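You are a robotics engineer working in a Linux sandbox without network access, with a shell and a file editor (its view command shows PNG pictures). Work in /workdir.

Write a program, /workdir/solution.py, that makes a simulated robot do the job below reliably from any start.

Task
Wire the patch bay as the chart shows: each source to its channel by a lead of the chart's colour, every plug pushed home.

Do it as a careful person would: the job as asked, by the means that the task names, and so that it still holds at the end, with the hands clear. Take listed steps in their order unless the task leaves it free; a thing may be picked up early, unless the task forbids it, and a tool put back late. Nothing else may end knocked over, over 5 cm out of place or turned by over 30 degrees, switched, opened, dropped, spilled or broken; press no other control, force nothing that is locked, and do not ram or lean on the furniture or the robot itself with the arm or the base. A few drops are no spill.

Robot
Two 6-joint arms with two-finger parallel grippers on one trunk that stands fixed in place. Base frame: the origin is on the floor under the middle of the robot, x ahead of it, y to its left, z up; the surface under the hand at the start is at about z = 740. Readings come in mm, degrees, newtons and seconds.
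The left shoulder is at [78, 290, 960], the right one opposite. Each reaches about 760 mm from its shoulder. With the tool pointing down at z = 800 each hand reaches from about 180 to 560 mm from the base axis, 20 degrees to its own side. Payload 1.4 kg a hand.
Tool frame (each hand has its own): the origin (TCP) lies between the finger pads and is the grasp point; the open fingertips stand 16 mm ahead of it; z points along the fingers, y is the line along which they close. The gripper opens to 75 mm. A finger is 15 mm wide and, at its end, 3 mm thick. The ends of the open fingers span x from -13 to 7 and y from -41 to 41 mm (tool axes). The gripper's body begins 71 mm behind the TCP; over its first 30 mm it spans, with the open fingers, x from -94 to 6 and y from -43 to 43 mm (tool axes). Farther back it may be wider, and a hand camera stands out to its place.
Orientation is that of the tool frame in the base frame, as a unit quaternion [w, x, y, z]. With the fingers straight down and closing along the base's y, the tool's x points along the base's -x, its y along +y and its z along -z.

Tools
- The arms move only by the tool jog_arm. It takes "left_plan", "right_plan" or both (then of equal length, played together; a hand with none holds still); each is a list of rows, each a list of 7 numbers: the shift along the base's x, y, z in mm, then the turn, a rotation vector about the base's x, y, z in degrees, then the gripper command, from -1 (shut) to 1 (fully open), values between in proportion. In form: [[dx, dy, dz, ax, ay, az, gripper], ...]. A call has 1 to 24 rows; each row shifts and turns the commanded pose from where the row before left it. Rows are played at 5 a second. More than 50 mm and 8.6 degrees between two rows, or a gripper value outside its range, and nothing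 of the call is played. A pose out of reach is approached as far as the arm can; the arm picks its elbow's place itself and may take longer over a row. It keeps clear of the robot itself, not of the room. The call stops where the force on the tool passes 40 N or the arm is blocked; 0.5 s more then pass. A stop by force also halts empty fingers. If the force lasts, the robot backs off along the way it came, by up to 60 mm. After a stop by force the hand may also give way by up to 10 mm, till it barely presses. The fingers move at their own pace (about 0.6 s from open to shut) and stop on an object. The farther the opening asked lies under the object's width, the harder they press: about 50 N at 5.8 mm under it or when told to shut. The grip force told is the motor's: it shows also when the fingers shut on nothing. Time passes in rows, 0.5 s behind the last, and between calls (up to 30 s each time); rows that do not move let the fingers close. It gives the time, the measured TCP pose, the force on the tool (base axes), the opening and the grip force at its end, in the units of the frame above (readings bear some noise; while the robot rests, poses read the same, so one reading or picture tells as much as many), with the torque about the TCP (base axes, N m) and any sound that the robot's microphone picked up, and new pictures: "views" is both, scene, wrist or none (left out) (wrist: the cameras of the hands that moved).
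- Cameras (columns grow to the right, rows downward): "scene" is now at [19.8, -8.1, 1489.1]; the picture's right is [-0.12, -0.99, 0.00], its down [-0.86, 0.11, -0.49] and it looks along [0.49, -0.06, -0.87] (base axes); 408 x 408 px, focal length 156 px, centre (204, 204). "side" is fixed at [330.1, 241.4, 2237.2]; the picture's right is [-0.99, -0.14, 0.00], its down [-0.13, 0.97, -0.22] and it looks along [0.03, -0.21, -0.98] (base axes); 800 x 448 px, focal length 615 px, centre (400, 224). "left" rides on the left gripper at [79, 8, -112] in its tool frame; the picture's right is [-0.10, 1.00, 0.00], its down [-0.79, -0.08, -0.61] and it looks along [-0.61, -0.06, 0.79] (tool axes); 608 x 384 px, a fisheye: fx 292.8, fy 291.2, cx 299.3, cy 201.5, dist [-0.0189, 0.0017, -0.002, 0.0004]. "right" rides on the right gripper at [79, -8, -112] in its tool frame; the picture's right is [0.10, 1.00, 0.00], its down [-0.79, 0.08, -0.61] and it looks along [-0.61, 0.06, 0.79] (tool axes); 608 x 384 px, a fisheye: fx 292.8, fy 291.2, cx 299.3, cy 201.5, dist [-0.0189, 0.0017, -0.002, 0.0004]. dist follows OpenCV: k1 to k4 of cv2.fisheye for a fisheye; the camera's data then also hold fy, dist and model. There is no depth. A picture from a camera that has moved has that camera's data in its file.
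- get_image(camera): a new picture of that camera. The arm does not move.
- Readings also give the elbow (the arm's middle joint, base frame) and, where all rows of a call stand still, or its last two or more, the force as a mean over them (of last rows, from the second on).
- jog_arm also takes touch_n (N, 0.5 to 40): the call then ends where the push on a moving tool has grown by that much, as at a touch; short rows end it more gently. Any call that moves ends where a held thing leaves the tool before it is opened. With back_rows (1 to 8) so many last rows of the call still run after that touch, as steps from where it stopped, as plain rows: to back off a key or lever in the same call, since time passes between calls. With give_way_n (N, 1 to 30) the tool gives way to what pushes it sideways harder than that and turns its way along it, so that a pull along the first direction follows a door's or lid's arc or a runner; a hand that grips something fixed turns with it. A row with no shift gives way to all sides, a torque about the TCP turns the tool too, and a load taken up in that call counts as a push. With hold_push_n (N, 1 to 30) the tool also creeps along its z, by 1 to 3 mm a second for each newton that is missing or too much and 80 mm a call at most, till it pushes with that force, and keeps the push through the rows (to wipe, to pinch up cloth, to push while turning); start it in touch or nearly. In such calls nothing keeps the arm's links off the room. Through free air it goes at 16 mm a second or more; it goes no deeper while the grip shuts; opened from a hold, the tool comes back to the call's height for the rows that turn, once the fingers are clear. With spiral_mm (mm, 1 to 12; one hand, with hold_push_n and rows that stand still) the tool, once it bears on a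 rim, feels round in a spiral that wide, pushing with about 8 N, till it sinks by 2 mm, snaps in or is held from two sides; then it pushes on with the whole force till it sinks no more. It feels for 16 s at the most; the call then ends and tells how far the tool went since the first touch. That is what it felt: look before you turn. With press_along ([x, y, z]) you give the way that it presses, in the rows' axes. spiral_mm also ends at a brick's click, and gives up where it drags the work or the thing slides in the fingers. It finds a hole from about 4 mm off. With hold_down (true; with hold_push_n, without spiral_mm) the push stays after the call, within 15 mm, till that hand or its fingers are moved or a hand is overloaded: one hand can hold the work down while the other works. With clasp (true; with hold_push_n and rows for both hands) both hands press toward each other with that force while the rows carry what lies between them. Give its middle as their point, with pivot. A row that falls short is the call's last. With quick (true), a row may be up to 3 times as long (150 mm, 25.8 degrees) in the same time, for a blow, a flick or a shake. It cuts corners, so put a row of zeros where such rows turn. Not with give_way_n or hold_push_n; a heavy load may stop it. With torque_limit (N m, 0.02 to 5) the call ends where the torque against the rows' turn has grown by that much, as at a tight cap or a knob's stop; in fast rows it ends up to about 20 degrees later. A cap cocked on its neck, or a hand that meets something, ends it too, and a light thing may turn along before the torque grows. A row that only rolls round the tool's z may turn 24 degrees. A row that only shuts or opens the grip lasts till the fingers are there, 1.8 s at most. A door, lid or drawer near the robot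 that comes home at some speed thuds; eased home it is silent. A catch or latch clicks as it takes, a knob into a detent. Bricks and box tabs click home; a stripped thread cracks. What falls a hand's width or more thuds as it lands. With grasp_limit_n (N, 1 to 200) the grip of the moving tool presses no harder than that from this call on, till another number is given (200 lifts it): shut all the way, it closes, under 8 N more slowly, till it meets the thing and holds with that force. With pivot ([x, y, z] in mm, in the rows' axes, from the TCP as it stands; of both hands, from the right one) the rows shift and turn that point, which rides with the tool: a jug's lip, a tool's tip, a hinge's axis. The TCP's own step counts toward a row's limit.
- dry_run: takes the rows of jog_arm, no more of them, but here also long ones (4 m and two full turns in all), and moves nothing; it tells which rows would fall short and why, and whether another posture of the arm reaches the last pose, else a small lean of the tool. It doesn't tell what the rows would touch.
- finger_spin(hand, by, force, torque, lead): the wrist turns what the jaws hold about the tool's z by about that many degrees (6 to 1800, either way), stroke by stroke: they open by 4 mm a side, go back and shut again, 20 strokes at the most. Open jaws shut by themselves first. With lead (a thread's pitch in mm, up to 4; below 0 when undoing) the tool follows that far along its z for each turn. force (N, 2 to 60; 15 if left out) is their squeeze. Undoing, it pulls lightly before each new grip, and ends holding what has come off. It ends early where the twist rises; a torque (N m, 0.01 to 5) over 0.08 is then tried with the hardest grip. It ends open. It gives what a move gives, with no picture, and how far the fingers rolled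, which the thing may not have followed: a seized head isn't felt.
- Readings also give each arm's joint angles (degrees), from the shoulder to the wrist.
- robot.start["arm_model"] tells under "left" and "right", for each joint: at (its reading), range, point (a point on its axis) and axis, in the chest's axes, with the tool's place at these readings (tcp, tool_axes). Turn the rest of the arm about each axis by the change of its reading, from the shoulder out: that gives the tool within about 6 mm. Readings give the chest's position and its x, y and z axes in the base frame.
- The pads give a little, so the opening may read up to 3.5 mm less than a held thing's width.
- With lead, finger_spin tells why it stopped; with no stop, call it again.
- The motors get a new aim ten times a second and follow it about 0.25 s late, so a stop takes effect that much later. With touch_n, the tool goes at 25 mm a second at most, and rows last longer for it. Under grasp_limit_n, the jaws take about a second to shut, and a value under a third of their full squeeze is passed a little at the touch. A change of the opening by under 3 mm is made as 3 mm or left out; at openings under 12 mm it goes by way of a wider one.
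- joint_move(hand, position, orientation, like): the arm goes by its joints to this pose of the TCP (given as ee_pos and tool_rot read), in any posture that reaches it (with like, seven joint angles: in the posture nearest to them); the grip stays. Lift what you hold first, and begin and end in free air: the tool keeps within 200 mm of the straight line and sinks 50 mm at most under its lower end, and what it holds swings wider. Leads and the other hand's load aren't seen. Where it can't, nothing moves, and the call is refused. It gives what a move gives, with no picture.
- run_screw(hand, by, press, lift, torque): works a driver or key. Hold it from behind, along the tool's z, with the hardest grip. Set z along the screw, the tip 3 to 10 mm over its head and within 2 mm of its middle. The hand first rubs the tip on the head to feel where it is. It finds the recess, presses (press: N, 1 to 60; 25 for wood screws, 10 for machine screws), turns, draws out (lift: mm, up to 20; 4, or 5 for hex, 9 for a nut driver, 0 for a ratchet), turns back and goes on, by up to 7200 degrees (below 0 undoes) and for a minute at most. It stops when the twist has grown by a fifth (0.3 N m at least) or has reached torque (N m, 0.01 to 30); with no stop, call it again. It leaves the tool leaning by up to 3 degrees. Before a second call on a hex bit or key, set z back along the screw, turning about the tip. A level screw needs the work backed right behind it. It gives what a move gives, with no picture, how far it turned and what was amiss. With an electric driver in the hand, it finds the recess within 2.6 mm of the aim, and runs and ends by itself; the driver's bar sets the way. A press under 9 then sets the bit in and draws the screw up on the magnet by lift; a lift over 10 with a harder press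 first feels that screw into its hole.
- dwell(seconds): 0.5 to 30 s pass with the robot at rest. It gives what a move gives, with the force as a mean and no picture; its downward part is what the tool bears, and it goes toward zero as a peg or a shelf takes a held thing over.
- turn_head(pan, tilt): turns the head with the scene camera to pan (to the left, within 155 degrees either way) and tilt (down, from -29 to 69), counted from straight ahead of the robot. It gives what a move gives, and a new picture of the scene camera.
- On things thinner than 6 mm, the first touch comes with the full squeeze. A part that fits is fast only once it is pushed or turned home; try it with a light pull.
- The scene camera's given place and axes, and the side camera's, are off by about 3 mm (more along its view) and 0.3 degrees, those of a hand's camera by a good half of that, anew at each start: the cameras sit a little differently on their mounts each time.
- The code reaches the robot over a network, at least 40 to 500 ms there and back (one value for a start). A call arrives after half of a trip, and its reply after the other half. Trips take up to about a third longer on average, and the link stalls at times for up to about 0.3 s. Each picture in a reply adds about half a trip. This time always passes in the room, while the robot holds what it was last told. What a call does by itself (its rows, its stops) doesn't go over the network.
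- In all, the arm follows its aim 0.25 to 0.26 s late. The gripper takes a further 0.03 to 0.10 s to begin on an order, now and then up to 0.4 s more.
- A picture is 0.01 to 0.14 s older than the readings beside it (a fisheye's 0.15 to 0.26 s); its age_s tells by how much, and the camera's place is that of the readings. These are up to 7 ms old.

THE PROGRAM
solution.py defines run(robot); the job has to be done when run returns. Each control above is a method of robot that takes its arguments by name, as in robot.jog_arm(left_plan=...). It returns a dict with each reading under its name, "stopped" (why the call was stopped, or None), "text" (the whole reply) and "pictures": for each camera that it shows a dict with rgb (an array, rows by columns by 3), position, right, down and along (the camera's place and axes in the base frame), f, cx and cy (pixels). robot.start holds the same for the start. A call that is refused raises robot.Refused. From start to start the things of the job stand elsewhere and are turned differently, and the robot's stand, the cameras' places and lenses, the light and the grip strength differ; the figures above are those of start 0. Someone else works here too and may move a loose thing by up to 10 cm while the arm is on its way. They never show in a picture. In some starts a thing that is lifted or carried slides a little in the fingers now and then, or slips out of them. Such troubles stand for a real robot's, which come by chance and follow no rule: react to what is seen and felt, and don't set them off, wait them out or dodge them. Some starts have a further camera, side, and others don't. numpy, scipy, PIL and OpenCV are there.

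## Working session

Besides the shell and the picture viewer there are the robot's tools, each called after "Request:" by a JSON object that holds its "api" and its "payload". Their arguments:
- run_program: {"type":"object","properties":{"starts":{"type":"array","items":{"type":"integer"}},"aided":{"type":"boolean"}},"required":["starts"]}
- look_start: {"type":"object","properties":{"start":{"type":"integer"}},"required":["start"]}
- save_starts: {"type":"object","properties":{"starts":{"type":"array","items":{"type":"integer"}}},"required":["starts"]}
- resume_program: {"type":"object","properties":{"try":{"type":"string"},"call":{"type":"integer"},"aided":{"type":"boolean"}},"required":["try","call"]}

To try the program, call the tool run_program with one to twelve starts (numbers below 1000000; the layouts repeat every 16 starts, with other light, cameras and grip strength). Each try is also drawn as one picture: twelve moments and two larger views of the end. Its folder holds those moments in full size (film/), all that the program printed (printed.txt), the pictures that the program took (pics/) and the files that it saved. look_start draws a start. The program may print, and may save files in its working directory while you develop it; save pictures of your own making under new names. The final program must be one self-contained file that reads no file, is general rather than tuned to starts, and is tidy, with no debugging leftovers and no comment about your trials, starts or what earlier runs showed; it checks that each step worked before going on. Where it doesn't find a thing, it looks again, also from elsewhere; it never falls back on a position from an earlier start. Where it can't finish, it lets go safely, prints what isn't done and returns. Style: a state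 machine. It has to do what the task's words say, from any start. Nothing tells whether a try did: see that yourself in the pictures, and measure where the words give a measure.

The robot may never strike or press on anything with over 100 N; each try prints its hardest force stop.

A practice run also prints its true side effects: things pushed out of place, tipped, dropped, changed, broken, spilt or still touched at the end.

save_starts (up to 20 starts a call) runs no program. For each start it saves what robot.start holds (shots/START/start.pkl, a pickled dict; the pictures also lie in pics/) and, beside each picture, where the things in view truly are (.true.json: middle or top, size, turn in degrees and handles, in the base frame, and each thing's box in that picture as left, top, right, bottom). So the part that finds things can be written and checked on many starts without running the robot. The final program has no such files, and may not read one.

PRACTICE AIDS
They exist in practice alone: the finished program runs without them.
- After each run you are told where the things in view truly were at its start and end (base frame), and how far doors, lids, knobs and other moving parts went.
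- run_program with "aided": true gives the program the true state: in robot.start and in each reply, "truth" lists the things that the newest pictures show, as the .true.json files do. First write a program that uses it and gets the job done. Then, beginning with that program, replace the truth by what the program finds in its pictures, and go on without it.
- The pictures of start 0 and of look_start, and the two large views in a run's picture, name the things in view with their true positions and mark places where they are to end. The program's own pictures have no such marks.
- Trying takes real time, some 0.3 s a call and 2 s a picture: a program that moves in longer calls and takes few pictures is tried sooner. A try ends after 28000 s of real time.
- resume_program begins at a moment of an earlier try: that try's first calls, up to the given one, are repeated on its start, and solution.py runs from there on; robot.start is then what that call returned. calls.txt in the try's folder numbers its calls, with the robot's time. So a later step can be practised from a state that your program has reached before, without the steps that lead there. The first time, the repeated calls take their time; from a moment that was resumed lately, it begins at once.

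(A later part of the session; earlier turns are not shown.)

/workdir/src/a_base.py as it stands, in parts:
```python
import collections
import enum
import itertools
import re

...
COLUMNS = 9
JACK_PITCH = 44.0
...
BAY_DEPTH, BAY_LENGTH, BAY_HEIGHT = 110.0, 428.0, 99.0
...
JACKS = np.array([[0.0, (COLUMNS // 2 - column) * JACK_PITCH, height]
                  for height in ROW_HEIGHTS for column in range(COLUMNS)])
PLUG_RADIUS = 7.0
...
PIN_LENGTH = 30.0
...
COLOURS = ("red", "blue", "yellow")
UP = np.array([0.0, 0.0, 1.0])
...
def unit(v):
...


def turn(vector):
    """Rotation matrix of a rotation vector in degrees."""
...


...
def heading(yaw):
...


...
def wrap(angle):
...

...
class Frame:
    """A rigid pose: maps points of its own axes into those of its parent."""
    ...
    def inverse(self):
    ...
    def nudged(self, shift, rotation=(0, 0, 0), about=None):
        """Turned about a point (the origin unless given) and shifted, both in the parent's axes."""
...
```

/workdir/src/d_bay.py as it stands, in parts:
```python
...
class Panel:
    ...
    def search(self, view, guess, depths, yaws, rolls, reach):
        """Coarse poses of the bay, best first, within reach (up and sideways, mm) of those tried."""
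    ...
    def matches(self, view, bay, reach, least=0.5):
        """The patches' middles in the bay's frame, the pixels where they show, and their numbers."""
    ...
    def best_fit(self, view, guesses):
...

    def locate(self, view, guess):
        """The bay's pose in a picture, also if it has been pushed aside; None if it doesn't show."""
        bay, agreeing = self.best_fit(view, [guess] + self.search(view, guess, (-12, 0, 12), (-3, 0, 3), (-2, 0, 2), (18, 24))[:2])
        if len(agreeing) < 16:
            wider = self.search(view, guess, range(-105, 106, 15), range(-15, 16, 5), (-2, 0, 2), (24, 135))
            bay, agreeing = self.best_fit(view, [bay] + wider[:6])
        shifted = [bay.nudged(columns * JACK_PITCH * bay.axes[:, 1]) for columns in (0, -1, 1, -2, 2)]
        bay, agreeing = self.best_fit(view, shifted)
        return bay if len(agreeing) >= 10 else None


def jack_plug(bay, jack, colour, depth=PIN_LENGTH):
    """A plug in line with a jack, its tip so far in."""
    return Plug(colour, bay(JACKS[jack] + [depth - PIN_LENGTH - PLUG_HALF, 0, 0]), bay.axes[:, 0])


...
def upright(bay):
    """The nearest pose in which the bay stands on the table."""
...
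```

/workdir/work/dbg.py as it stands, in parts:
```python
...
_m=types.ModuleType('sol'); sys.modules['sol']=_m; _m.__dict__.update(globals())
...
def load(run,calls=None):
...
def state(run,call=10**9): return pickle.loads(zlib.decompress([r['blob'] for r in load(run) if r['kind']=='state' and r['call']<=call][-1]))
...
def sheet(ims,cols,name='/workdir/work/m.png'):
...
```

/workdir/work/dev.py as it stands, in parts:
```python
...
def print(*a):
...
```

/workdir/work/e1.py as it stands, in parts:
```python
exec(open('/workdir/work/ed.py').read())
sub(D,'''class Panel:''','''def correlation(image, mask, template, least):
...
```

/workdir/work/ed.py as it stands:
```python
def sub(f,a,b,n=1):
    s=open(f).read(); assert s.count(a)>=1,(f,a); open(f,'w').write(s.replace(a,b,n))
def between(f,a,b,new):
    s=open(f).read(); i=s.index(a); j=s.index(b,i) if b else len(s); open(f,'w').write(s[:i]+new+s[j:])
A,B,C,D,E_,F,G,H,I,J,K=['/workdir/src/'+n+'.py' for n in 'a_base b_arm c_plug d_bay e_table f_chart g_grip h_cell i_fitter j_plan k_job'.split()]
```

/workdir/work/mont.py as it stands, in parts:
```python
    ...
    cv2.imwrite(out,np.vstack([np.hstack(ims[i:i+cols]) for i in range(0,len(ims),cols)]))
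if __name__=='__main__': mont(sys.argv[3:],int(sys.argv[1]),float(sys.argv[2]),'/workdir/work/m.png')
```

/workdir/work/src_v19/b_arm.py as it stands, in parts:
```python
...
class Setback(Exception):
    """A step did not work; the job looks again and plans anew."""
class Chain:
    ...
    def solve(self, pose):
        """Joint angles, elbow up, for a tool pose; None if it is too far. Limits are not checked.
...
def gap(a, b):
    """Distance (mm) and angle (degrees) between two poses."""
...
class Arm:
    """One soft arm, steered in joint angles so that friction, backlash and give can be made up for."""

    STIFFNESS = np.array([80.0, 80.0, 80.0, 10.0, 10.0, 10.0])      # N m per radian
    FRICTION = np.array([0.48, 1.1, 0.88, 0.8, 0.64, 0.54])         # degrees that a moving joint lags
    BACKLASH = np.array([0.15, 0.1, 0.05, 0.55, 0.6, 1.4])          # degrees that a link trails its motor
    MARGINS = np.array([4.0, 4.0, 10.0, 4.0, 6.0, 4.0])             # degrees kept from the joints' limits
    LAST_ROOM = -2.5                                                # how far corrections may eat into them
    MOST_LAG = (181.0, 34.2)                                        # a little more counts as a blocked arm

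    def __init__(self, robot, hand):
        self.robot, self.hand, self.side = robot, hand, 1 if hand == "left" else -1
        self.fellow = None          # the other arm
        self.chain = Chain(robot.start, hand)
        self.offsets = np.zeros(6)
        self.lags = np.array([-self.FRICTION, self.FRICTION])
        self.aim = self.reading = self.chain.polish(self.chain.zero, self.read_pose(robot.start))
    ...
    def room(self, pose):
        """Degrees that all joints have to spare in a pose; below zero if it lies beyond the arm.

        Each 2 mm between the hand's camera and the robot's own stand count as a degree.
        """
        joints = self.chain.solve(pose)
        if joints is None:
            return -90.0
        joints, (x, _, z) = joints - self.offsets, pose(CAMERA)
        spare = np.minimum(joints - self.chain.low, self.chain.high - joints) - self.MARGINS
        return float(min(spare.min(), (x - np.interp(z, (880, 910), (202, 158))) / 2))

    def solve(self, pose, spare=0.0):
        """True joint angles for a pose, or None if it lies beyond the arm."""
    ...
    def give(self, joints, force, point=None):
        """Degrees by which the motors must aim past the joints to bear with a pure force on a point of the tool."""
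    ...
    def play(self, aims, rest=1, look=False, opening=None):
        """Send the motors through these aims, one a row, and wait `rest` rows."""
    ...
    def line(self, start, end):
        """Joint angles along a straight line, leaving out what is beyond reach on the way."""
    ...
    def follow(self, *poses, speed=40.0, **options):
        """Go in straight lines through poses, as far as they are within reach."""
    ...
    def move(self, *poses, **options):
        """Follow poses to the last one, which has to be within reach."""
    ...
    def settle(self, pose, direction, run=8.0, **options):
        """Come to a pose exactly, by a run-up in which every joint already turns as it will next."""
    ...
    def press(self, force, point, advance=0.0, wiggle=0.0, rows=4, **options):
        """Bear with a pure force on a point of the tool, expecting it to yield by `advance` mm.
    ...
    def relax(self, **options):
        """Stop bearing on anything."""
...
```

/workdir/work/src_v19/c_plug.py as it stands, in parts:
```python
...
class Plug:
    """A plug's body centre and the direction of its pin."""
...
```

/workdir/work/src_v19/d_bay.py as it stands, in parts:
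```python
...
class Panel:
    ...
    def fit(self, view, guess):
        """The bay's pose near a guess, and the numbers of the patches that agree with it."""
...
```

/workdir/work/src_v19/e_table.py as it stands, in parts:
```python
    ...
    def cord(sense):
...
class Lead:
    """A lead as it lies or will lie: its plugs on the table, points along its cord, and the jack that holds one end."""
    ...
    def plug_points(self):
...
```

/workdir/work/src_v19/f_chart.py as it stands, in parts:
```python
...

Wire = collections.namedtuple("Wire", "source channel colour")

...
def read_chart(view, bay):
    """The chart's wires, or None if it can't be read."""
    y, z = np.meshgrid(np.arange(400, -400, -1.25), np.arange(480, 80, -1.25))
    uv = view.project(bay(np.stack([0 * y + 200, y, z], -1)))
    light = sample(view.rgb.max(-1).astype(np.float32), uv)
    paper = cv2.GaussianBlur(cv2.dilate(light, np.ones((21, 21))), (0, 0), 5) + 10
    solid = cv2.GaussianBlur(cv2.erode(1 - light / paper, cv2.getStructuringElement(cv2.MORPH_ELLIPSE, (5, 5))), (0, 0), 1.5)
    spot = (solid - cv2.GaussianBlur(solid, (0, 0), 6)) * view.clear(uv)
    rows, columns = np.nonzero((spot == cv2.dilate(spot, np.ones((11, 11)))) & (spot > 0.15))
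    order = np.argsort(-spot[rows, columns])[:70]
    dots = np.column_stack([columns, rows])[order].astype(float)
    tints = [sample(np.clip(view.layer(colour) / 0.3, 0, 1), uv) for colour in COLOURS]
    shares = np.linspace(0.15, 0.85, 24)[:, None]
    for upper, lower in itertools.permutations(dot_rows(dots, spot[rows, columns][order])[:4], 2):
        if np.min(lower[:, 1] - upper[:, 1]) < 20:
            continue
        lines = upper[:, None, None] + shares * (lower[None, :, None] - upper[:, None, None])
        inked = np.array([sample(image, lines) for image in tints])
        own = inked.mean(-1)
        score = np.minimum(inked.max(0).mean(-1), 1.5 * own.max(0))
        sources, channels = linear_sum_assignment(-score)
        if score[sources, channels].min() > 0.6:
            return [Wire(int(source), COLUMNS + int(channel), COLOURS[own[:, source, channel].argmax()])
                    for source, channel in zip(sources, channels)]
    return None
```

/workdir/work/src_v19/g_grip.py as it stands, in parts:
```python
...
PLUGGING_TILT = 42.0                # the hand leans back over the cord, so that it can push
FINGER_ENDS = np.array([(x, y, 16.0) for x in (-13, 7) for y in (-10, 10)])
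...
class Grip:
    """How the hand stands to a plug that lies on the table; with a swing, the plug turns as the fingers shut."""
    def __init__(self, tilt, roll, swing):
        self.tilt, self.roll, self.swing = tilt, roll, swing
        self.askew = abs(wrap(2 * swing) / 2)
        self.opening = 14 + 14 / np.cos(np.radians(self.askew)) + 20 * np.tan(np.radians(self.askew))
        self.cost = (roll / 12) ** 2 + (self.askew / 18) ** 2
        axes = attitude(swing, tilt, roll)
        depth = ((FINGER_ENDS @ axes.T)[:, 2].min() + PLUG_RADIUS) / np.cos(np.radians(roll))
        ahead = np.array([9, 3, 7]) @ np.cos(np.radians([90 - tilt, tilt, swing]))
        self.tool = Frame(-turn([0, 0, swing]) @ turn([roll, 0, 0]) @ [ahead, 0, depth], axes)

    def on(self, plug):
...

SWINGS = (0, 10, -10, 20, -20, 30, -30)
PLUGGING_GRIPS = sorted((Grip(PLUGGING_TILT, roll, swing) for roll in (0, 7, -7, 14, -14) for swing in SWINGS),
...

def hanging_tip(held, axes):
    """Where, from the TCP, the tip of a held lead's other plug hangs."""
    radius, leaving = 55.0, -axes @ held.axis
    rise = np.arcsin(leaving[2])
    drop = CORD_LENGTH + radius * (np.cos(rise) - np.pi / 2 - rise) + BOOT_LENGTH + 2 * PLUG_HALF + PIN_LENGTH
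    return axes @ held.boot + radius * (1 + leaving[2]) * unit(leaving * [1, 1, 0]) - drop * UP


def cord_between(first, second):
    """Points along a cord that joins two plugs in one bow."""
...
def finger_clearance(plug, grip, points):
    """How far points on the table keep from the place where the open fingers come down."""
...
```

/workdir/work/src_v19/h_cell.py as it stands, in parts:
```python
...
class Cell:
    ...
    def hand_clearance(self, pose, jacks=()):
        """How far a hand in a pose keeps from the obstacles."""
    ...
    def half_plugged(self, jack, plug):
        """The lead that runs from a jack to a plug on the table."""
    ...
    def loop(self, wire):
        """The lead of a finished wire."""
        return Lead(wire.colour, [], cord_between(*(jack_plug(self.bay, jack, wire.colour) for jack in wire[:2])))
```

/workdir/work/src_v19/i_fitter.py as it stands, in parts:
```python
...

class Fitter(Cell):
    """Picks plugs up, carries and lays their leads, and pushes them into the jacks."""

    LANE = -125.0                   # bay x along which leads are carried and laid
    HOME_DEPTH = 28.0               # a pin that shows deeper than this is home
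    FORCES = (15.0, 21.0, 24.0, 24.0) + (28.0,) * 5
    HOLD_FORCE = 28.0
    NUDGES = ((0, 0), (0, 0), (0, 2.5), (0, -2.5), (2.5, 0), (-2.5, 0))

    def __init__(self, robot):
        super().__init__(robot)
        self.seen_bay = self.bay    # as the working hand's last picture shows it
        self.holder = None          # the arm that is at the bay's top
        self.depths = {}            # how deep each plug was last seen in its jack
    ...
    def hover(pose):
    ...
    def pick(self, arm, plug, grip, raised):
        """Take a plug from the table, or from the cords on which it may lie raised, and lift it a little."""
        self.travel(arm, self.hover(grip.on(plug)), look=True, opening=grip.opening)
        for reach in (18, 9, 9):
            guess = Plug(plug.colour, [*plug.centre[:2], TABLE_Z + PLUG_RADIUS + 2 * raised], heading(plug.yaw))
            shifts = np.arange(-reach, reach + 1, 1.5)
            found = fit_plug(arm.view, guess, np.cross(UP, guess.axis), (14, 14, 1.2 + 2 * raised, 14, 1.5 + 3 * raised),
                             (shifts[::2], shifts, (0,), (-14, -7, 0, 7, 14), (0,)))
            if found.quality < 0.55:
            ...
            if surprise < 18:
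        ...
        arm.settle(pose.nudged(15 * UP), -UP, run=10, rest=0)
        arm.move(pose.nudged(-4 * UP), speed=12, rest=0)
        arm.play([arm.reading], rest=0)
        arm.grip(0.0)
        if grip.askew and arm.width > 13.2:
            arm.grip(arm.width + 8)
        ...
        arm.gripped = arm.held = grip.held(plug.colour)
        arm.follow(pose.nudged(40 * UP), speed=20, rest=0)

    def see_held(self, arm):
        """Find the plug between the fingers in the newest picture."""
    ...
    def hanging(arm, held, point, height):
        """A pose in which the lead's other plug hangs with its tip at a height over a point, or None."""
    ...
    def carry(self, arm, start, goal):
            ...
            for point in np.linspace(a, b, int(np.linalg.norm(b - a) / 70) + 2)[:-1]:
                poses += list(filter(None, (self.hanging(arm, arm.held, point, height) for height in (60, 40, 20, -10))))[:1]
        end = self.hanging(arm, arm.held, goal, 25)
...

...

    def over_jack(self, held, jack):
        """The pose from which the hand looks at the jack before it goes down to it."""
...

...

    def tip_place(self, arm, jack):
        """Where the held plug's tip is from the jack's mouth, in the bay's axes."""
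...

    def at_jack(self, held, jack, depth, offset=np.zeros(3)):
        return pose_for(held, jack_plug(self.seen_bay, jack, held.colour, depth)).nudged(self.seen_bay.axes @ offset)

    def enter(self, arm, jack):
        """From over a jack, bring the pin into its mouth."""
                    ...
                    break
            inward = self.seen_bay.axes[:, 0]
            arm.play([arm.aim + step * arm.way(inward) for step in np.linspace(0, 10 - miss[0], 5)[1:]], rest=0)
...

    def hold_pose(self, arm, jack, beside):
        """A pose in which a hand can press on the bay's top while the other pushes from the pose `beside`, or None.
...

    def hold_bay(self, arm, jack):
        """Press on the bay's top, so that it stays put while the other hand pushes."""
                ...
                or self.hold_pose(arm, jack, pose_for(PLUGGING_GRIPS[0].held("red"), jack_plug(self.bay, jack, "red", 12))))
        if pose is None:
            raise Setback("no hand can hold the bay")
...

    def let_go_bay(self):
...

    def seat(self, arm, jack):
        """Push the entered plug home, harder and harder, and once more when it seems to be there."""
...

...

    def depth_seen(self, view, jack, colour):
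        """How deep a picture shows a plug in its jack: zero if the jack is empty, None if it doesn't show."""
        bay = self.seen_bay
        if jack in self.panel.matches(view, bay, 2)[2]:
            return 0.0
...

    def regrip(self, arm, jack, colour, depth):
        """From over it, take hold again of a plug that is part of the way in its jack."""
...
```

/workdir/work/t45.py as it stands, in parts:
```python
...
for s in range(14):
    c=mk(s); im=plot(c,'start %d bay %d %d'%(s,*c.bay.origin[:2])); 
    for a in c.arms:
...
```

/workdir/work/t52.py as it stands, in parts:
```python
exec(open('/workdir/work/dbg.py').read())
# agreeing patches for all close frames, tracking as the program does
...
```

```bash
cd /workdir; cat > work/e2.py <<'E'
exec(open('/workdir/work/ed.py').read())
sub(A,'import enum\n','import enum\nimport functools\n')
# ---- arm
sub(B,'''    MARGINS = np.array([4.0, 4.0, 10.0, 4.0, 6.0, 4.0])             # degrees kept from the joints' limits
''','''    MARGINS = np.array([[4.0, 4.0, 30.0, 4.0, 6.0, 4.0],            # degrees kept from the joints' lower limits
                        [4.0, 4.0, 10.0, 4.0, 6.0, 4.0]])           # and from their upper ones
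''')
sub(B,'MOST_LAG = (181.0, 34.2)','MOST_LAG = (177.0, 34.0)')
sub(B,'spare = np.minimum(joints - self.chain.low, self.chain.high - joints) - self.MARGINS','spare = np.array([joints - self.chain.low, self.chain.high - joints]) - self.MARGINS')
# ---- bay
between(D,'    def locate(','def jack_plug','''    def track(self, view, guess):
        """The bay's pose close to a guess, and how many patches agree with it."""
        bay, agreeing = self.fit(view, guess)
        if len(agreeing) < 12:
            bay, agreeing = self.best_fit(view, [bay] + self.search(view, guess, (-10, 0, 10), (-3, 0, 3), (-3, 0, 3), (18, 18))[:3])
        return bay, len(agreeing)

    def locate(self, view, guess):
        """The same where the bay may have been pushed aside."""
        bay, count = self.track(view, guess)
        if count < 20:
            wider = self.search(view, guess, range(-105, 106, 15), range(-20, 21, 5), (-2, 0, 2), (24, 135))
            bay = self.best_fit(view, [bay] + wider[:6])[0]
        bay, agreeing = self.best_fit(view, [bay.nudged(columns * JACK_PITCH * bay.axes[:, 1]) for columns in (0, -1, 1, -2, 2)])
        return bay, len(agreeing)


''')
# ---- grips
sub(G,'self.cost = (roll / 12) ** 2 + (self.askew / 18) ** 2','self.cost = (roll / 11) ** 2 + (self.askew / 26) ** 2')
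between(G,'SWINGS =','def hanging_tip','''SWINGS = range(-50, 51, 10)
PLUGGING_GRIPS = sorted((Grip(PLUGGING_TILT, roll, swing) for roll in range(-14, 15, 7) for swing in SWINGS),
                        key=lambda grip: grip.cost)
PLAIN_GRIPS = sorted((Grip(tilt, roll, wrap(swing + flip)) for tilt in (20, 5, 35, 48) for flip in (0, 180)
                      for roll in range(-28, 29, 7) for swing in SWINGS), key=lambda grip: grip.cost)
USUAL_HOLD = PLUGGING_GRIPS[0].held("red")


def pose_for(held, goal, roll=0.0):
    """The tool pose that brings a held plug to a goal, with the hand leaning right by a roll about the plug."""
    def axes(axis, side):
        side = unit(side - axis * (side @ axis))
        return np.column_stack([axis, side, np.cross(axis, side)])

    rotation = max((axes(goal.axis, sense * np.cross(UP, goal.axis)) @ axes(held.axis, np.array([0.0, 1, 0])).T
                    for sense in (1, -1)), key=lambda rotation: -rotation[2, 2])
    rotation = turn(roll * goal.axis) @ rotation
    return Frame(goal.centre - rotation @ held.centre, rotation)


def bite(held):
    """How far the fingers' ends reach past a held plug's axis."""
    return ((FINGER_ENDS - held.centre) @ unit(UP - held.axis * held.axis[2])).max()


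''')
# ---- cell
sub(H,'''        return Lead(wire.colour, [], cord_between(*(jack_plug(self.bay, jack, wire.colour) for jack in wire[:2])))''','''        return Lead(wire.colour, [], cord_between(*(jack_plug(self.bay, jack, wire.colour) for jack in wire.jacks)))''')
sub(F,'Wire = collections.namedtuple("Wire", "source channel colour")','Wire = collections.namedtuple("Wire", "jacks colour")')
sub(F,'Wire(int(source), COLUMNS + int(channel), COLOURS','Wire((int(source), COLUMNS + int(channel)), COLOURS')
# ---- fitter
sub(I,'''class Fitter(Cell):''','''# How an arm stands to a jack: its roll about the plug, and the jacks that must be empty for that.
Stance = collections.namedtuple("Stance", "cost arm jack roll empty")


class Fitter(Cell):''')
sub(I,'FORCES = (15.0, 21.0, 24.0, 24.0) + (28.0,) * 5','FORCES = (16.0, 21.0, 24.0, 24.0) + (28.0,) * 4')
sub(I,'''        arm.move(pose.nudged(-4 * UP), speed=12, rest=0)
        arm.play([arm.reading], rest=0)
        arm.grip(0.0)
        if grip.askew and arm.width > 13.2:''','''        arm.move(pose.nudged(-2 * UP), speed=12, rest=0)
        arm.press(-2.0 * UP, arm.pose([7, 0, 16]), rows=2, rest=0)
        arm.grip(0.0)
        if grip.askew and arm.width > 13.2:''')
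sub(I,'''        arm.follow(pose.nudged(40 * UP), speed=20, rest=0)

    def see_held''','''        arm.follow(self.hover(pose), speed=20, look=True)
        self.see_held(arm)

    def see_held''')
sub(I,'for height in (60, 40, 20, -10)','for height in (110, 80, 50, 20, -10)')
between(I,'    def over_jack(','    def tip_place','''    def slant(self, stance):
        """The direction in which the hand stands off from the plug, as seen along the jack."""
        return self.bay.axes @ turn([stance.roll, 0, 0]) @ UP

    def at_jack(self, held, stance, depth, bay=None):
        """The pose in which a held plug's tip is so far in its jack."""
        return pose_for(held, jack_plug(bay or self.seen_bay, stance.jack, held.colour, depth), stance.roll)

    def over_jack(self, held, stance):
        """The pose from which the hand looks at the jack before it goes down to it."""
        offset = 60 * self.slant(stance)
        return self.at_jack(held, stance, -28, self.bay).nudged(offset + (135 - JACKS[stance.jack, 2] - offset[2]) * UP)

    def see_bay(self, arm, anew=False):
        """Find the bay in the newest picture: afresh, or close to where the last one showed it."""
        bay, count = self.panel.locate(arm.view, self.bay) if anew else self.panel.track(arm.view, self.seen_bay)
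        if count < (9 if anew else 5):
            raise Setback("the bay's front doesn't show")
        self.seen_bay = bay
        if anew and count >= 14 and gap(upright(bay), self.bay)[0] > 20:
            self.bay = upright(bay)

''')
between(I,'    def at_jack(self, held, jack, depth, offset','            inward =','''    def enter(self, stance):
        """From over a jack, bring the pin into its mouth."""
        arm, jack = stance.arm, stance.jack
        self.see_bay(arm, anew=True)
        self.see_held(arm)
        lower = self.at_jack(arm.held, stance, -22)
        beside = lower.nudged(60 * self.slant(stance))
        arm.move(beside.nudged((arm.pose.origin[2] - beside.origin[2]) * UP), beside, lower, speed=20, look=True)
        self.see_bay(arm)
        for nudge in self.NUDGES:
            offset = np.array([0, *nudge])
            for _ in range(5):
                pose = self.at_jack(arm.held, stance, -5).nudged(self.seen_bay.axes @ offset)
                arm.settle(pose, self.seen_bay.axes[:, 0], look=True)
                miss = self.tip_place(arm, jack) - offset - [-5, 0, 0]
                askew = np.linalg.norm(np.cross(arm.pose.axes @ arm.held.axis, self.seen_bay.axes[:, 0]))
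                if np.hypot(*miss[1:]) < 1.3 and abs(miss[0]) < 4 and askew < 0.04:
                    break
''')
between(I,'    def hold_bay(','        if pose is None:','''    def hold_bay(self, stance):
        """Press on the bay's top, so that it stays put while the other hand pushes."""
        arm = stance.arm.fellow
        pose = (self.hold_pose(arm, stance.jack, stance.arm.pose)
                or self.hold_pose(arm, stance.jack, self.at_jack(USUAL_HOLD, stance, 12, self.bay)))
''')
between(I,'    def seat(','    def depth_seen','''    def seat(self, stance):
        """Push the entered plug home, harder and harder, and once more when it seems to be there."""
        arm, jack, last = stance.arm, stance.jack, 0.0
        self.hold_bay(stance)
        for force in self.FORCES:
            force = min(force, 22.0) if last > self.HOME_DEPTH + 2 else force
            arm.press(force * self.seen_bay.axes[:, 0], arm.pose(arm.held.tip), advance=4, wiggle=2.5, look=True)
            self.depths[jack] = depth = self.tip_place(arm, jack)[0]
            if last > self.HOME_DEPTH and (depth < last + 1.5 or depth > PIN_LENGTH + 3):
                break
            last = depth
        arm.relax()
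        self.let_go_bay()

    def release(self, stance):
        """Let go of a plug in its jack and draw back to look at it."""
        arm, back, slant = stance.arm, -self.seen_bay.axes[:, 0], self.slant(stance)
        arm.held = None
        arm.grip(21.0)
        arm.follow(*(arm.pose.nudged(way) for way in (14 * slant + 5 * back, 45 * slant + 20 * back,
                                                      50 * slant + 25 * (back + UP))), speed=20, look=True)

''')
sub(I,'self.panel.matches(view, bay, 2)[2]','self.panel.matches(view, bay, 2, 0.97)[2]')
between(I,'    def regrip(',None,'''    def regrip(self, stance, colour, depth):
        """From over it, take hold again of a plug that is part of the way in its jack."""
        arm, held, slant = stance.arm, PLUGGING_GRIPS[0].held(colour), self.slant(stance)
        pose = self.at_jack(held, stance, depth - 2)
        arm.move(pose.nudged(55 * slant), speed=20, rest=0, opening=24.0)
        arm.settle(pose.nudged(25 * slant), -slant, look=True)
        self.see_bay(arm)
        arm.settle(self.at_jack(held, stance, depth - 2), -slant, run=15)
        arm.grip(0.0, look=True)
        arm.gripped = arm.held = held
        self.tip_place(arm, stance.jack)
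''')
E
python3 work/e2.py
cat > src/j_plan.py <<'E'


# ---------------------------------------------------------------------------
# Planning
# ---------------------------------------------------------------------------

Hold = collections.namedtuple("Hold", "cost arm plug grip")     # without a grip, the lead has to be shifted first
Move = collections.namedtuple("Move", "cost lead stance hold landing")
NO_HOLD = Hold(np.inf, None, None, None)
NO_MOVE = Move(np.inf, None, None, None, None)


def cheapest(options, default=None):
    return min(options, key=lambda option: option[0], default=default)


def nearness(a, b, reach):
    """From 0, for sets of points that keep `reach` apart as seen from above, to 1 where they touch."""
    return 1 - cdist(a[:, :2], b[:, :2]).min(initial=reach) / reach


def clash(new, old):
    """What it costs to lay one lead where another lies: plugs get buried, lie on cords or can be mixed up."""
    plugs, others = new.plug_points, old.plug_points
    return (5 * nearness(new.points, others, 40) + 4 * nearness(plugs, old.points, 55)
            + 3 * bool(old.plugs) * nearness(new.cord, old.cord, 25)
            + 2 * (new.colour == old.colour) * nearness(plugs, others, 90))


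class Planner(Fitter):
    """Chooses the next move.

    One lead is wired at a time: while its first plug goes in, the other is laid on a free part of
    the table, to be picked up next. A plug in a source's jack bars the straight way to the channel
    beneath, which the hand then reaches leaning to a side where the sources are still empty.
    """

    # Rolls of the hand, what they cost, and how many sources on that side they need empty at a channel.
    ROLLS = ((0, 0.0, 0), (22, 0.4, 1), (-22, 0.4, 1), (47, 1.2, 2), (-47, 1.2, 2))
    LANDING = (-120.0, 200.0, 62.0)     # the free plug's x, its y from the first jack, and its yaw
    PULLED_BACK = 30.0                  # how far its cord then draws it
    SHIFT_COST = 7.0

    def __init__(self, robot):
        super().__init__(robot)
        self.chart = []
        self.dropped = set()        # wires that have been given up
        self.table = None           # the outline of where things have been seen to lie
        self.failed_holds = []
        self.failed_stances = collections.Counter()
        self.known_stances = {}

    def wires_with(self, plugs):
        """The wires that have so many of their plugs in."""
        return [wire for wire in self.chart
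                if sum(jack in self.filled for jack in wire.jacks) == plugs and wire not in self.dropped]

    def wire_of(self, jack):
        return next(wire for wire in self.chart if jack in wire.jacks)

    @property
    def loops(self):
        return [self.loop(wire) for wire in self.wires_with(2)]

    def loose(self, colour):
        """The loose leads of a colour, the surest first."""
        leads = [lead for lead in self.leads if lead.colour == colour and lead.jack is None]
        return sorted((lead for lead in leads if len(lead.plugs) == 2 or lead.plugs[0].quality > 0.7 and len(lead.cord) > 8),
                      key=lambda lead: -sum(plug.quality for plug in lead.plugs))

    def wanted(self, colour):
        return sum(wire.colour == colour for wire in self.wires_with(0))

    def note_table(self):
        corners = self.bay([(x, y, 0) for x in (-150, BAY_DEPTH) for y in (-BAY_LENGTH / 2, BAY_LENGTH / 2)])
        self.table = ConvexHull(np.vstack([corners] + [lead.points for lead in self.leads if len(lead.plugs) == 2])[:, :2])

    def brink(self, lead):
        """What it costs to lay a lead's plugs beyond where the table is known to be."""
        beyond = lead.plug_points[:, :2] @ self.table.equations[:, :2].T + self.table.equations[:, 2]
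        return (max(beyond.max(), 0) / 20) ** 2

    # -- what the arms can do

    def stance(self, arm, jack, roll, cost, neighbours):
        """The stance with a roll at a jack, or None if the arm can't take it while the other holds the bay."""
        column, side, empty = jack % COLUMNS, int(np.sign(roll)), set()
        if jack >= COLUMNS:
            empty = {column + side * step for step in range(int(neighbours > 1), neighbours + 1)} & set(range(COLUMNS))
        stance = Stance(cost, arm, jack, roll, frozenset(empty))
        poses = [self.at_jack(USUAL_HOLD, stance, depth, self.bay) for depth in (-22, 30, 12)]
        room = min(map(arm.room, poses + [self.over_jack(USUAL_HOLD, stance)]))
        if room < 1 or not self.hold_pose(arm.fellow, jack, poses[-1]):
            return None
        joints = arm.chain.solve(poses[-1])
        aim = joints + arm.give(joints, 24 * self.bay.axes[:, 0], poses[-1](USUAL_HOLD.tip))
        if np.any((aim < arm.chain.low + 3) | (aim > arm.chain.high - 3)):
            return None
        cost += 2 * max(1 - room / 10, 0)
        if neighbours > 1 and jack >= COLUMNS:
            cost += 0.8 * (side * (self.wire_of(column).jacks[1] - jack) > 0)       # the cord from above runs that way
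        return stance._replace(cost=cost)

    def stances(self, jack, filled):
        """The stances at a jack that are open while some jacks are filled, best first."""
        key = (jack, self.bay)
        if key not in self.known_stances:
            self.known_stances[key] = list(filter(None, (self.stance(arm, jack, *roll) for arm in self.arms for roll in self.ROLLS)))
        return sorted((stance._replace(cost=stance.cost + 1.5 * self.failed_stances[stance[1:]])
                       for stance in self.known_stances[key] if stance.empty.isdisjoint(filled)), key=lambda stance: stance.cost)

    def surroundings(self, plug):
        """Points of the other plugs and the cords round a plug."""
        parts = [np.zeros((0, 3))]
        for lead in self.leads + self.loops:
            parts.append(lead.cord[np.linalg.norm(lead.cord - plug.boot, axis=1) > 25] if plug in lead.plugs else lead.cord)
            parts += [np.linspace(other.boot, other.tip, 12) + side * np.cross(UP, other.axis)
                      for other in lead.plugs if other is not plug for side in (-5, 5)]
        points = np.vstack(parts)
        return points[np.linalg.norm((points - plug.centre)[:, :2], axis=1) < 70]

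    def best_hold(self, arm, plug, grips, around=np.zeros((0, 3))):
        """The best of some grips for a plug on the table."""
        best = NO_HOLD
        for grip in grips:
            if grip.cost >= best.cost:
                break
            pose = grip.on(plug)
            room = arm.room(pose)
            if room < 2 or arm.room(self.hover(pose)) < 0 or self.hand_clearance(pose) < 6:
                continue
            cost = grip.cost + max(1 - room / 10, 0) + 2 * np.clip(1 - finger_clearance(plug, grip, around) / 6, 0, 1.5)
            cost += sum(0.7 + 1.5 * (old.grip is grip) for old in self.failed_holds if old.arm is arm and old.plug.gap(plug) < 25)
            best = cheapest([best, Hold(cost, arm, plug, grip)])
        return best

    def plugging_hold(self, arm, plug, around=np.zeros((0, 3))):
        """The best way for an arm to take a plug so that it can be plugged in."""
        across = np.clip((100 - arm.side * plug.centre[1]) / 50, 0, 6)
        return cheapest([self.best_hold(arm, plug, PLUGGING_GRIPS, around), Hold(self.SHIFT_COST + across, arm, plug, None)])

    def holds(self, lead):
        """The best holds on a loose lead for each arm and side of the landing; the cord's bend should face that side."""
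        holds = collections.defaultdict(lambda: Hold(2 * self.SHIFT_COST, None, None, None))
        for (plug, other), arm in itertools.product(zip(lead.plugs, lead.plugs[::-1]), self.arms):
            hold, bend = self.plugging_hold(arm, plug, self.surroundings(plug)), np.cross(plug.axis, other.centre - plug.centre)[2]
            for side in (1, -1):
                cost = hold.cost + (side * bend <= 0) + 2 * (other is plug)
                holds[arm, side] = cheapest([holds[arm, side], hold._replace(cost=cost)])
        return holds

    # -- the order of work

    def second_move(self, lead):
        """The move that brings the free plug of a lead in a jack to its own jack."""
        plug, jack = lead.plugs[0], sum(self.wire_of(lead.jack).jacks) - lead.jack
        holds = {arm: self.plugging_hold(arm, plug, self.surroundings(plug)) for arm in self.arms}
        return cheapest((Move(stance.cost + holds[stance.arm].cost, lead, stance, holds[stance.arm], None)
                         for stance in self.stances(jack, self.filled)), NO_MOVE)

    def first_move(self):
        """The move that begins the cheapest order of all the wires that are left."""
        stock = []
        for colour in COLOURS:
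            known = self.loose(colour)
            known = known[:max(sum(len(lead.plugs) == 2 for lead in known), self.wanted(colour))]
            stock += known + [Lead(colour, [], np.zeros((0, 3))) for _ in range(self.wanted(colour) - len(known))]
        holds, loops = {lead: self.holds(lead) for lead in stock}, {wire: self.loop(wire) for wire in self.chart}

        @functools.cache
        def landing(jack, side):
            """A landing, the arms that can make it, what it costs each arm to pick up, and how it clashes."""
            (x, y, yaw), wire = self.LANDING, self.wire_of(jack)
            plug = Plug(wire.colour, self.bay([x, JACKS[jack, 1] + side * y, PLUG_RADIUS]), self.bay.axes @ heading(side * yaw))
            lying = [Plug(plug.colour, plug.centre - (self.PULLED_BACK + swing) * plug.axis, heading(plug.yaw + side * swing))
                     for swing in (-12, 4, 20)]
            half = self.half_plugged(jack, lying[1])
            picks = {arm: self.brink(half) + np.mean([self.plugging_hold(arm, each).cost for each in lying]) for arm in self.arms}
            clashes = {lead: max(clash(half, lead), clash(loops[wire], lead)) for lead in stock}
            clashes.update({other: clash(half, loops[other]) for other in self.chart})
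            return plug, [arm for arm in self.arms if self.hanging(arm, USUAL_HOLD, plug.tip, 35)], picks, clashes

        stances = functools.cache(self.stances)

        @functools.cache
        def routes(wires):
            """The ways to do one of the wires that are left, whichever lead is used."""
            done = [wire for wire in self.chart if wire not in wires and wire not in self.dropped]
            filled, found = frozenset(self.filled).union(*(wire.jacks for wire in done)), []
            for wire, order, side in itertools.product(wires, (1, -1), (1, -1)):
                first, second = wire.jacks[::order]
                plug, able, picks, clashes = landing(first, side)
                cost = min((stance.cost + picks[stance.arm] for stance in stances(second, filled | {first})), default=np.inf)
                best = {stance.arm: stance for stance in stances(first, filled)[::-1] if stance.arm in able}
                if best and cost < np.inf:
                    found.append((cost + sum(clashes[other] for other in done), wire, side, plug, clashes, best.values()))
            return found

        @functools.cache
        def plan(wires, leads):
            best = NO_MOVE if wires else NO_MOVE._replace(cost=0.0)
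            for cost, wire, side, plug, clashes, options in routes(wires):
                cost += sum(map(clashes.get, leads))
                for lead in leads:
                    if lead.colour == wire.colour:
                        rest = cost - clashes[lead] + plan(wires - {wire}, leads - {lead}).cost
                        for stance in options:
                            hold = holds[lead][stance.arm, side]
                            if rest + stance.cost + hold.cost < best.cost:
                                best = Move(rest + stance.cost + hold.cost, lead, stance, hold, plug)
            return best

        return plan(frozenset(self.wires_with(0)), frozenset(stock))

    # -- shifting a lead to where it can be taken

    def spots(self, lead, taken, takers):
        """Ways to lay a lead, best first, in which the takers can pick up the plug by which it was taken.

        Its other end stays where it is if the cord allows that; if not, a loose lead is laid along the lane.
        """
        others, spots = [other for other in self.leads + self.loops if other is not lead], []
        ends = [plug for plug in lead.plugs if plug is not taken]
        end = jack_plug(self.bay, lead.jack, lead.colour) if lead.jack is not None else (ends or [None])[0]
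        places = [(x, y) for x in (-150, -125, -100) for y in range(-420, 421, 30)]
        places += [(x, side * y) for x in range(-60, 141, 40) for y in range(270, 421, 30) for side in (1, -1)]
        for (x, y), yaw in itertools.product(places, range(-120, 121, 20)):
            plug = Plug(lead.colour, self.bay([x, y, PLUG_RADIUS]), self.bay.axes @ heading(yaw))
            if end is not None and np.linalg.norm(plug.boot - 60 * plug.axis - end.boot + 60 * end.axis) < 140 and plug.gap(end) > 40:
                laid, cost = Lead(lead.colour, [plug], cord_between(plug, end), lead.jack), 0.0
            elif lead.jack is None and abs(yaw) >= 40 and x <= -100:
                back = -np.sign(yaw)
                last = Plug(lead.colour, self.bay([self.LANE + 10, y + back * 290, PLUG_RADIUS]), back * self.bay.axes[:, 1])
                laid, cost = Lead(lead.colour, [plug, last], cord_between(plug, last)), 2.0
            else:
                continue
            pose = PLUGGING_GRIPS[0].on(plug)
            room = max(min(arm.room(pose), arm.room(self.hover(pose))) for arm in takers)
            if room > 3 and self.hand_clearance(pose) > 12:
                alone = Lead(lead.colour, [plug], np.zeros((0, 3)))
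                cost += sum(clash(alone, other) + 0.25 * clash(laid, other) for other in others)
                spots.append((cost + self.brink(laid) + 2 * max(1 - room / 15, 0) + plug.gap(taken) / 400, laid))
        return sorted(spots, key=lambda spot: spot[0])

    def best_spot(self, arm, held, spots):
        """The first of the spots that an arm can serve with a plug held so."""
        for cost, laid in spots:
            pose = pose_for(held, laid.plugs[0])
            if (min(arm.room(pose), arm.room(pose.nudged(45 * UP))) > 3 and self.hand_clearance(pose) > 12
                    and all(self.hanging(arm, held, last.tip, 35) for last in laid.plugs[1:])):
                return cost, laid
        return np.inf, None

    def takers(self, jack):
        """The arms that can plug a jack now at little more than the least cost."""
        stances = self.stances(jack, self.filled)
        return {stance.arm for stance in stances if stance.cost < stances[0].cost + 3}

    def hold_for_shift(self, move):
        """The best way to take a lead so that it can be laid down again within better reach."""
        holds, takers = [], self.takers(move.stance.jack) | {move.stance.arm}
        for plug in move.lead.plugs:
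            spots = self.spots(move.lead, plug, takers)
            for arm, flipped in itertools.product(self.arms, (False, True)):
                grips = [grip for grip in PLAIN_GRIPS if (abs(grip.swing) > 90) == flipped]
                hold = self.best_hold(arm, plug, grips, self.surroundings(plug))
                if hold.grip:
                    holds.append(hold._replace(cost=hold.cost + self.best_spot(arm, hold.grip.held(plug.colour), spots)[0]))
        return cheapest(holds, NO_HOLD)
E
cat > work/t37.py <<'E'
exec(open('/workdir/work/dbg.py').read())
CH=[Wire((a,b),c) for a,b,c in ((0,10,'red'),(1,12,'red'),(2,9,'red'),(3,14,'blue'),(4,11,'blue'),(5,16,'blue'),(6,13,'yellow'),(7,17,'yellow'),(8,15,'yellow'))]
_m.TableTop=type('TableTop',(),{})
def mk(s):
    _m.Wire=collections.namedtuple("Wire", "source channel colour")
    run=glob.glob(f'/workdir/runs/01[01]_start{s}')[0]; o=state(run); c=object.__new__(Planner); c.__dict__.update(o.__dict__); _m.Wire=Wire
    c.left.fellow,c.right.fellow=c.right,c.left; c.chart=CH; c.dropped=set(); c.failed_holds=[]; c.known_stances={}; c.filled={}; c.failed_stances=collections.Counter()
    c.leads=[Lead(col,[Plug(col,*p,0.9) for p in ps],cord) for col,ps,cord in pickle.load(open(f'/workdir/work/leads{s}.pkl','rb'))]
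    c.leads=[l for l in c.leads if len(l.plugs)==2 or len(l.cord)>12]
    c.note_table(); return c
def jn(j): return 'UL'[j//9]+str(j%9+1)
def sn(s): return jn(s.jack)+s.arm.hand[0]+('%+d'%s.roll if s.roll else '')
def plot(c,lab):
    im=np.full((230,540,3),235,np.uint8); P=lambda p:np.round(c.bay.inverse(p)[...,[1,0]]*-0.5+[280,110]).astype(np.int32)
    cv2.fillPoly(im,[P(c.bay([(0,214,0),(110,214,0),(110,-214,0),(0,-214,0)]))],(120,120,120))
    h=c.table.points[c.table.vertices]; cv2.polylines(im,[P(np.c_[h,0*h[:,0]])],True,(180,180,180))
    for l in c.leads+c.loops:
        col=dict(red=(220,0,0),blue=(0,60,255),yellow=(200,160,0))[l.colour]; cv2.polylines(im,[P(l.cord)],False,col,1,cv2.LINE_AA)
        for p in l.plugs: cv2.line(im,P(p.centre-17*p.axis).tolist(),P(p.centre+17*p.axis).tolist(),col,5); cv2.line(im,P(p.centre).tolist(),P(p.tip).tolist(),(0,0,0),1)
    cv2.putText(im,lab,(150,20),0,0.5,(0,0,0),1); return im
if __name__=='__main__':
 ims=[]
 for s in map(int,sys.argv[1:]):
  c=mk(s); out=[]; t=time.time(); first=plot(c,'start %d'%s); total=None
  if len(sys.argv)==2: print(' '.join(sn(x)+':%.1f'%x.cost for j in range(18) for x in c.stances(j,())))
  for n in range(30):
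    half=[l for l in c.leads if l.jack is not None]
    if not half and not c.wires_with(0): break
    m=c.second_move(half[0]) if half else c.first_move()
    total=total or m.cost
    if m.lead is None: out.append('NOMOVE'); break
    j=m.stance.jack; loc='?'
    if m.lead.plugs:
      loc='(%d,%d)'%tuple(c.bay.inverse(m.lead.plugs[0].centre)[:2])
      if m.hold.grip is None:
        h=c.hold_for_shift(m)
        if h.grip is None or not np.isfinite(h.cost): out.append('STUCK'+loc); break
        cost,laid=c.best_spot(h.arm,h.grip.held('red'),c.spots(m.lead,h.plug,c.takers(j)|{m.stance.arm})); c.leads.remove(m.lead)
        if len(laid.plugs)==1: laid.plugs+=[p for p in m.lead.plugs if p is not h.plug]
        c.leads.append(laid)
        out.append('SHIFT %s%s %s(%d,%d,%d) c%.1f->(%d,%d,%d)'%(m.lead.colour[0],loc,h.arm.hand[0],h.grip.tilt,h.grip.roll,h.grip.swing,h.cost,*c.bay.inverse(laid.plugs[0].centre)[:2],laid.plugs[0].yaw)); continue
      c.leads.remove(m.lead)
    c.filled[j]=m.lead.colour; g=m.hold.grip; g='[%d,%d]'%(g.roll,g.swing) if g and g.cost>1 else ''
    if m.landing:
        p=m.landing; h=c.half_plugged(j,Plug(p.colour,p.centre-34*p.axis,p.axis)); cl=sum(clash(h,o) for o in c.leads+c.loops); c.leads.append(h)
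        out.append('| %s%s %s>%d%s'%(loc,g,sn(m.stance),c.bay.inverse(p.centre)[1],'!%.1f'%cl if cl>0.5 else ''))
    else: out.append(g+sn(m.stance))
    if len(sys.argv)==2: ims.append(plot(c,out[-1]))
  print(s,'%.0fs total %.1f'%(time.time()-t,total),' '.join(out),flush=True); ims.append(first)
 sheet(ims,3)
E
python3 work/t37.py 0
```

```text
U1l:0.0 U1l+22:0.4 U1l-22:0.4 U1r+47:1.2 U1l+47:1.2 U1l-47:1.2 U2r:0.0 U2l:0.0 U2r+22:0.4 U2r-22:0.4 U2l+22:0.4 U2l-22:0.4 U2r+47:1.2 U2l+47:1.2 U2l-47:1.2 U3r:0.0 U3l:0.0 U3r+22:0.4 U3r-22:0.4 U3l+22:0.4 U3l-22:0.4 U3r+47:1.2 U3l-47:1.2 U4r:0.0 U4l:0.0 U4r+22:0.4 U4r-22:0.4 U4l+22:0.4 U4l-22:0.4 U4r+47:1.2 U4l-47:1.2 U5r:0.0 U5l:0.0 U5r+22:0.4 U5r-22:0.4 U5l-22:0.4 U5r+47:1.2 U5l-47:1.2 U5r-47:1.7 U6r:0.0 U6l:0.0 U6r+22:0.4 U6r-22:0.4 U6l-22:0.4 U6r-47:1.2 U6l-47:1.2 U6r+47:1.4 U7r:0.0 U7r+22:0.4 U7r-22:0.4 U7l-22:0.4 U7r-47:1.2 U7l-47:1.2 U7l:1.3 U7r+47:1.7 U8r:0.0 U8r+22:0.4 U8r-22:0.4 U8l-22:0.4 U8r-47:1.2 U8l-47:1.2 U8r+47:1.6 U9r:0.0 U9r+22:0.4 U9r-22:0.4 U9r+47:1.2 U9r-47:1.2 L1l:0.0 L1l+22:0.4 L1l-22:0.4 L1l-47:1.2 L1r+47:2.0 L1l+47:2.0 L2r:0.0 L2l:0.0 L2r+22:0.4 L2r-22:0.4 L2l+22:0.4 L2l-22:0.4 L2l-47:1.2 L2r+47:2.0 L2l+47:2.0 L3r:0.0 L3l:0.0 L3r+22:0.4 L3r-22:0.4 L3l+22:0.4 L3l-22:0.4 L3r+47:1.2 L3l-47:2.0 L4r:0.0 L4l:0.0 L4r+22:0.4 L4r-22:0.4 L4l+22:0.4 L4l-22:0.4 L4l-47:1.2 L4r+47:2.0 L5r:0.0 L5l:0.0 L5r+22:0.4 L5r-22:0.4 L5l-22:0.4 L5r+47:1.2 L5l-47:2.0 L5r-47:2.5 L6r:0.0 L6l:0.0 L6r+22:0.4 L6r-22:0.4 L6l-22:0.4 L6r-47:1.2 L6l-47:1.2 L6r+47:2.1 L7r:0.0 L7r+22:0.4 L7r-22:0.4 L7l-22:0.4 L7l:0.5 L7r+47:1.6 L7r-47:2.0 L7l-47:2.0 L8r:0.0 L8r-22:0.4 L8l-22:0.4 L8r+22:0.4 L8r-47:1.2 L8l-47:1.2 L8r+47:2.3 L9r:0.0 L9r-22:0.4 L9r+22:0.5 L9r+47:1.2 L9r-47:2.0
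0 7s total 24.7 | (-142,73) U6r>156 L8r | (-132,-195) L2r>-68!3.7 U1l | (-27,291) U8l-22>68 L9r | (164,-318)[-7,-30] U2r>-68!3.7 L4l | (62,-286) L6r-47>-244!2.4 U4r | (-51,-286) L7r>-288 U9r | (212,302) L5l>200!5.8 U7r | (-151,277) L3l>288 U5r | (12,324) L1l-47>375 U3r
```

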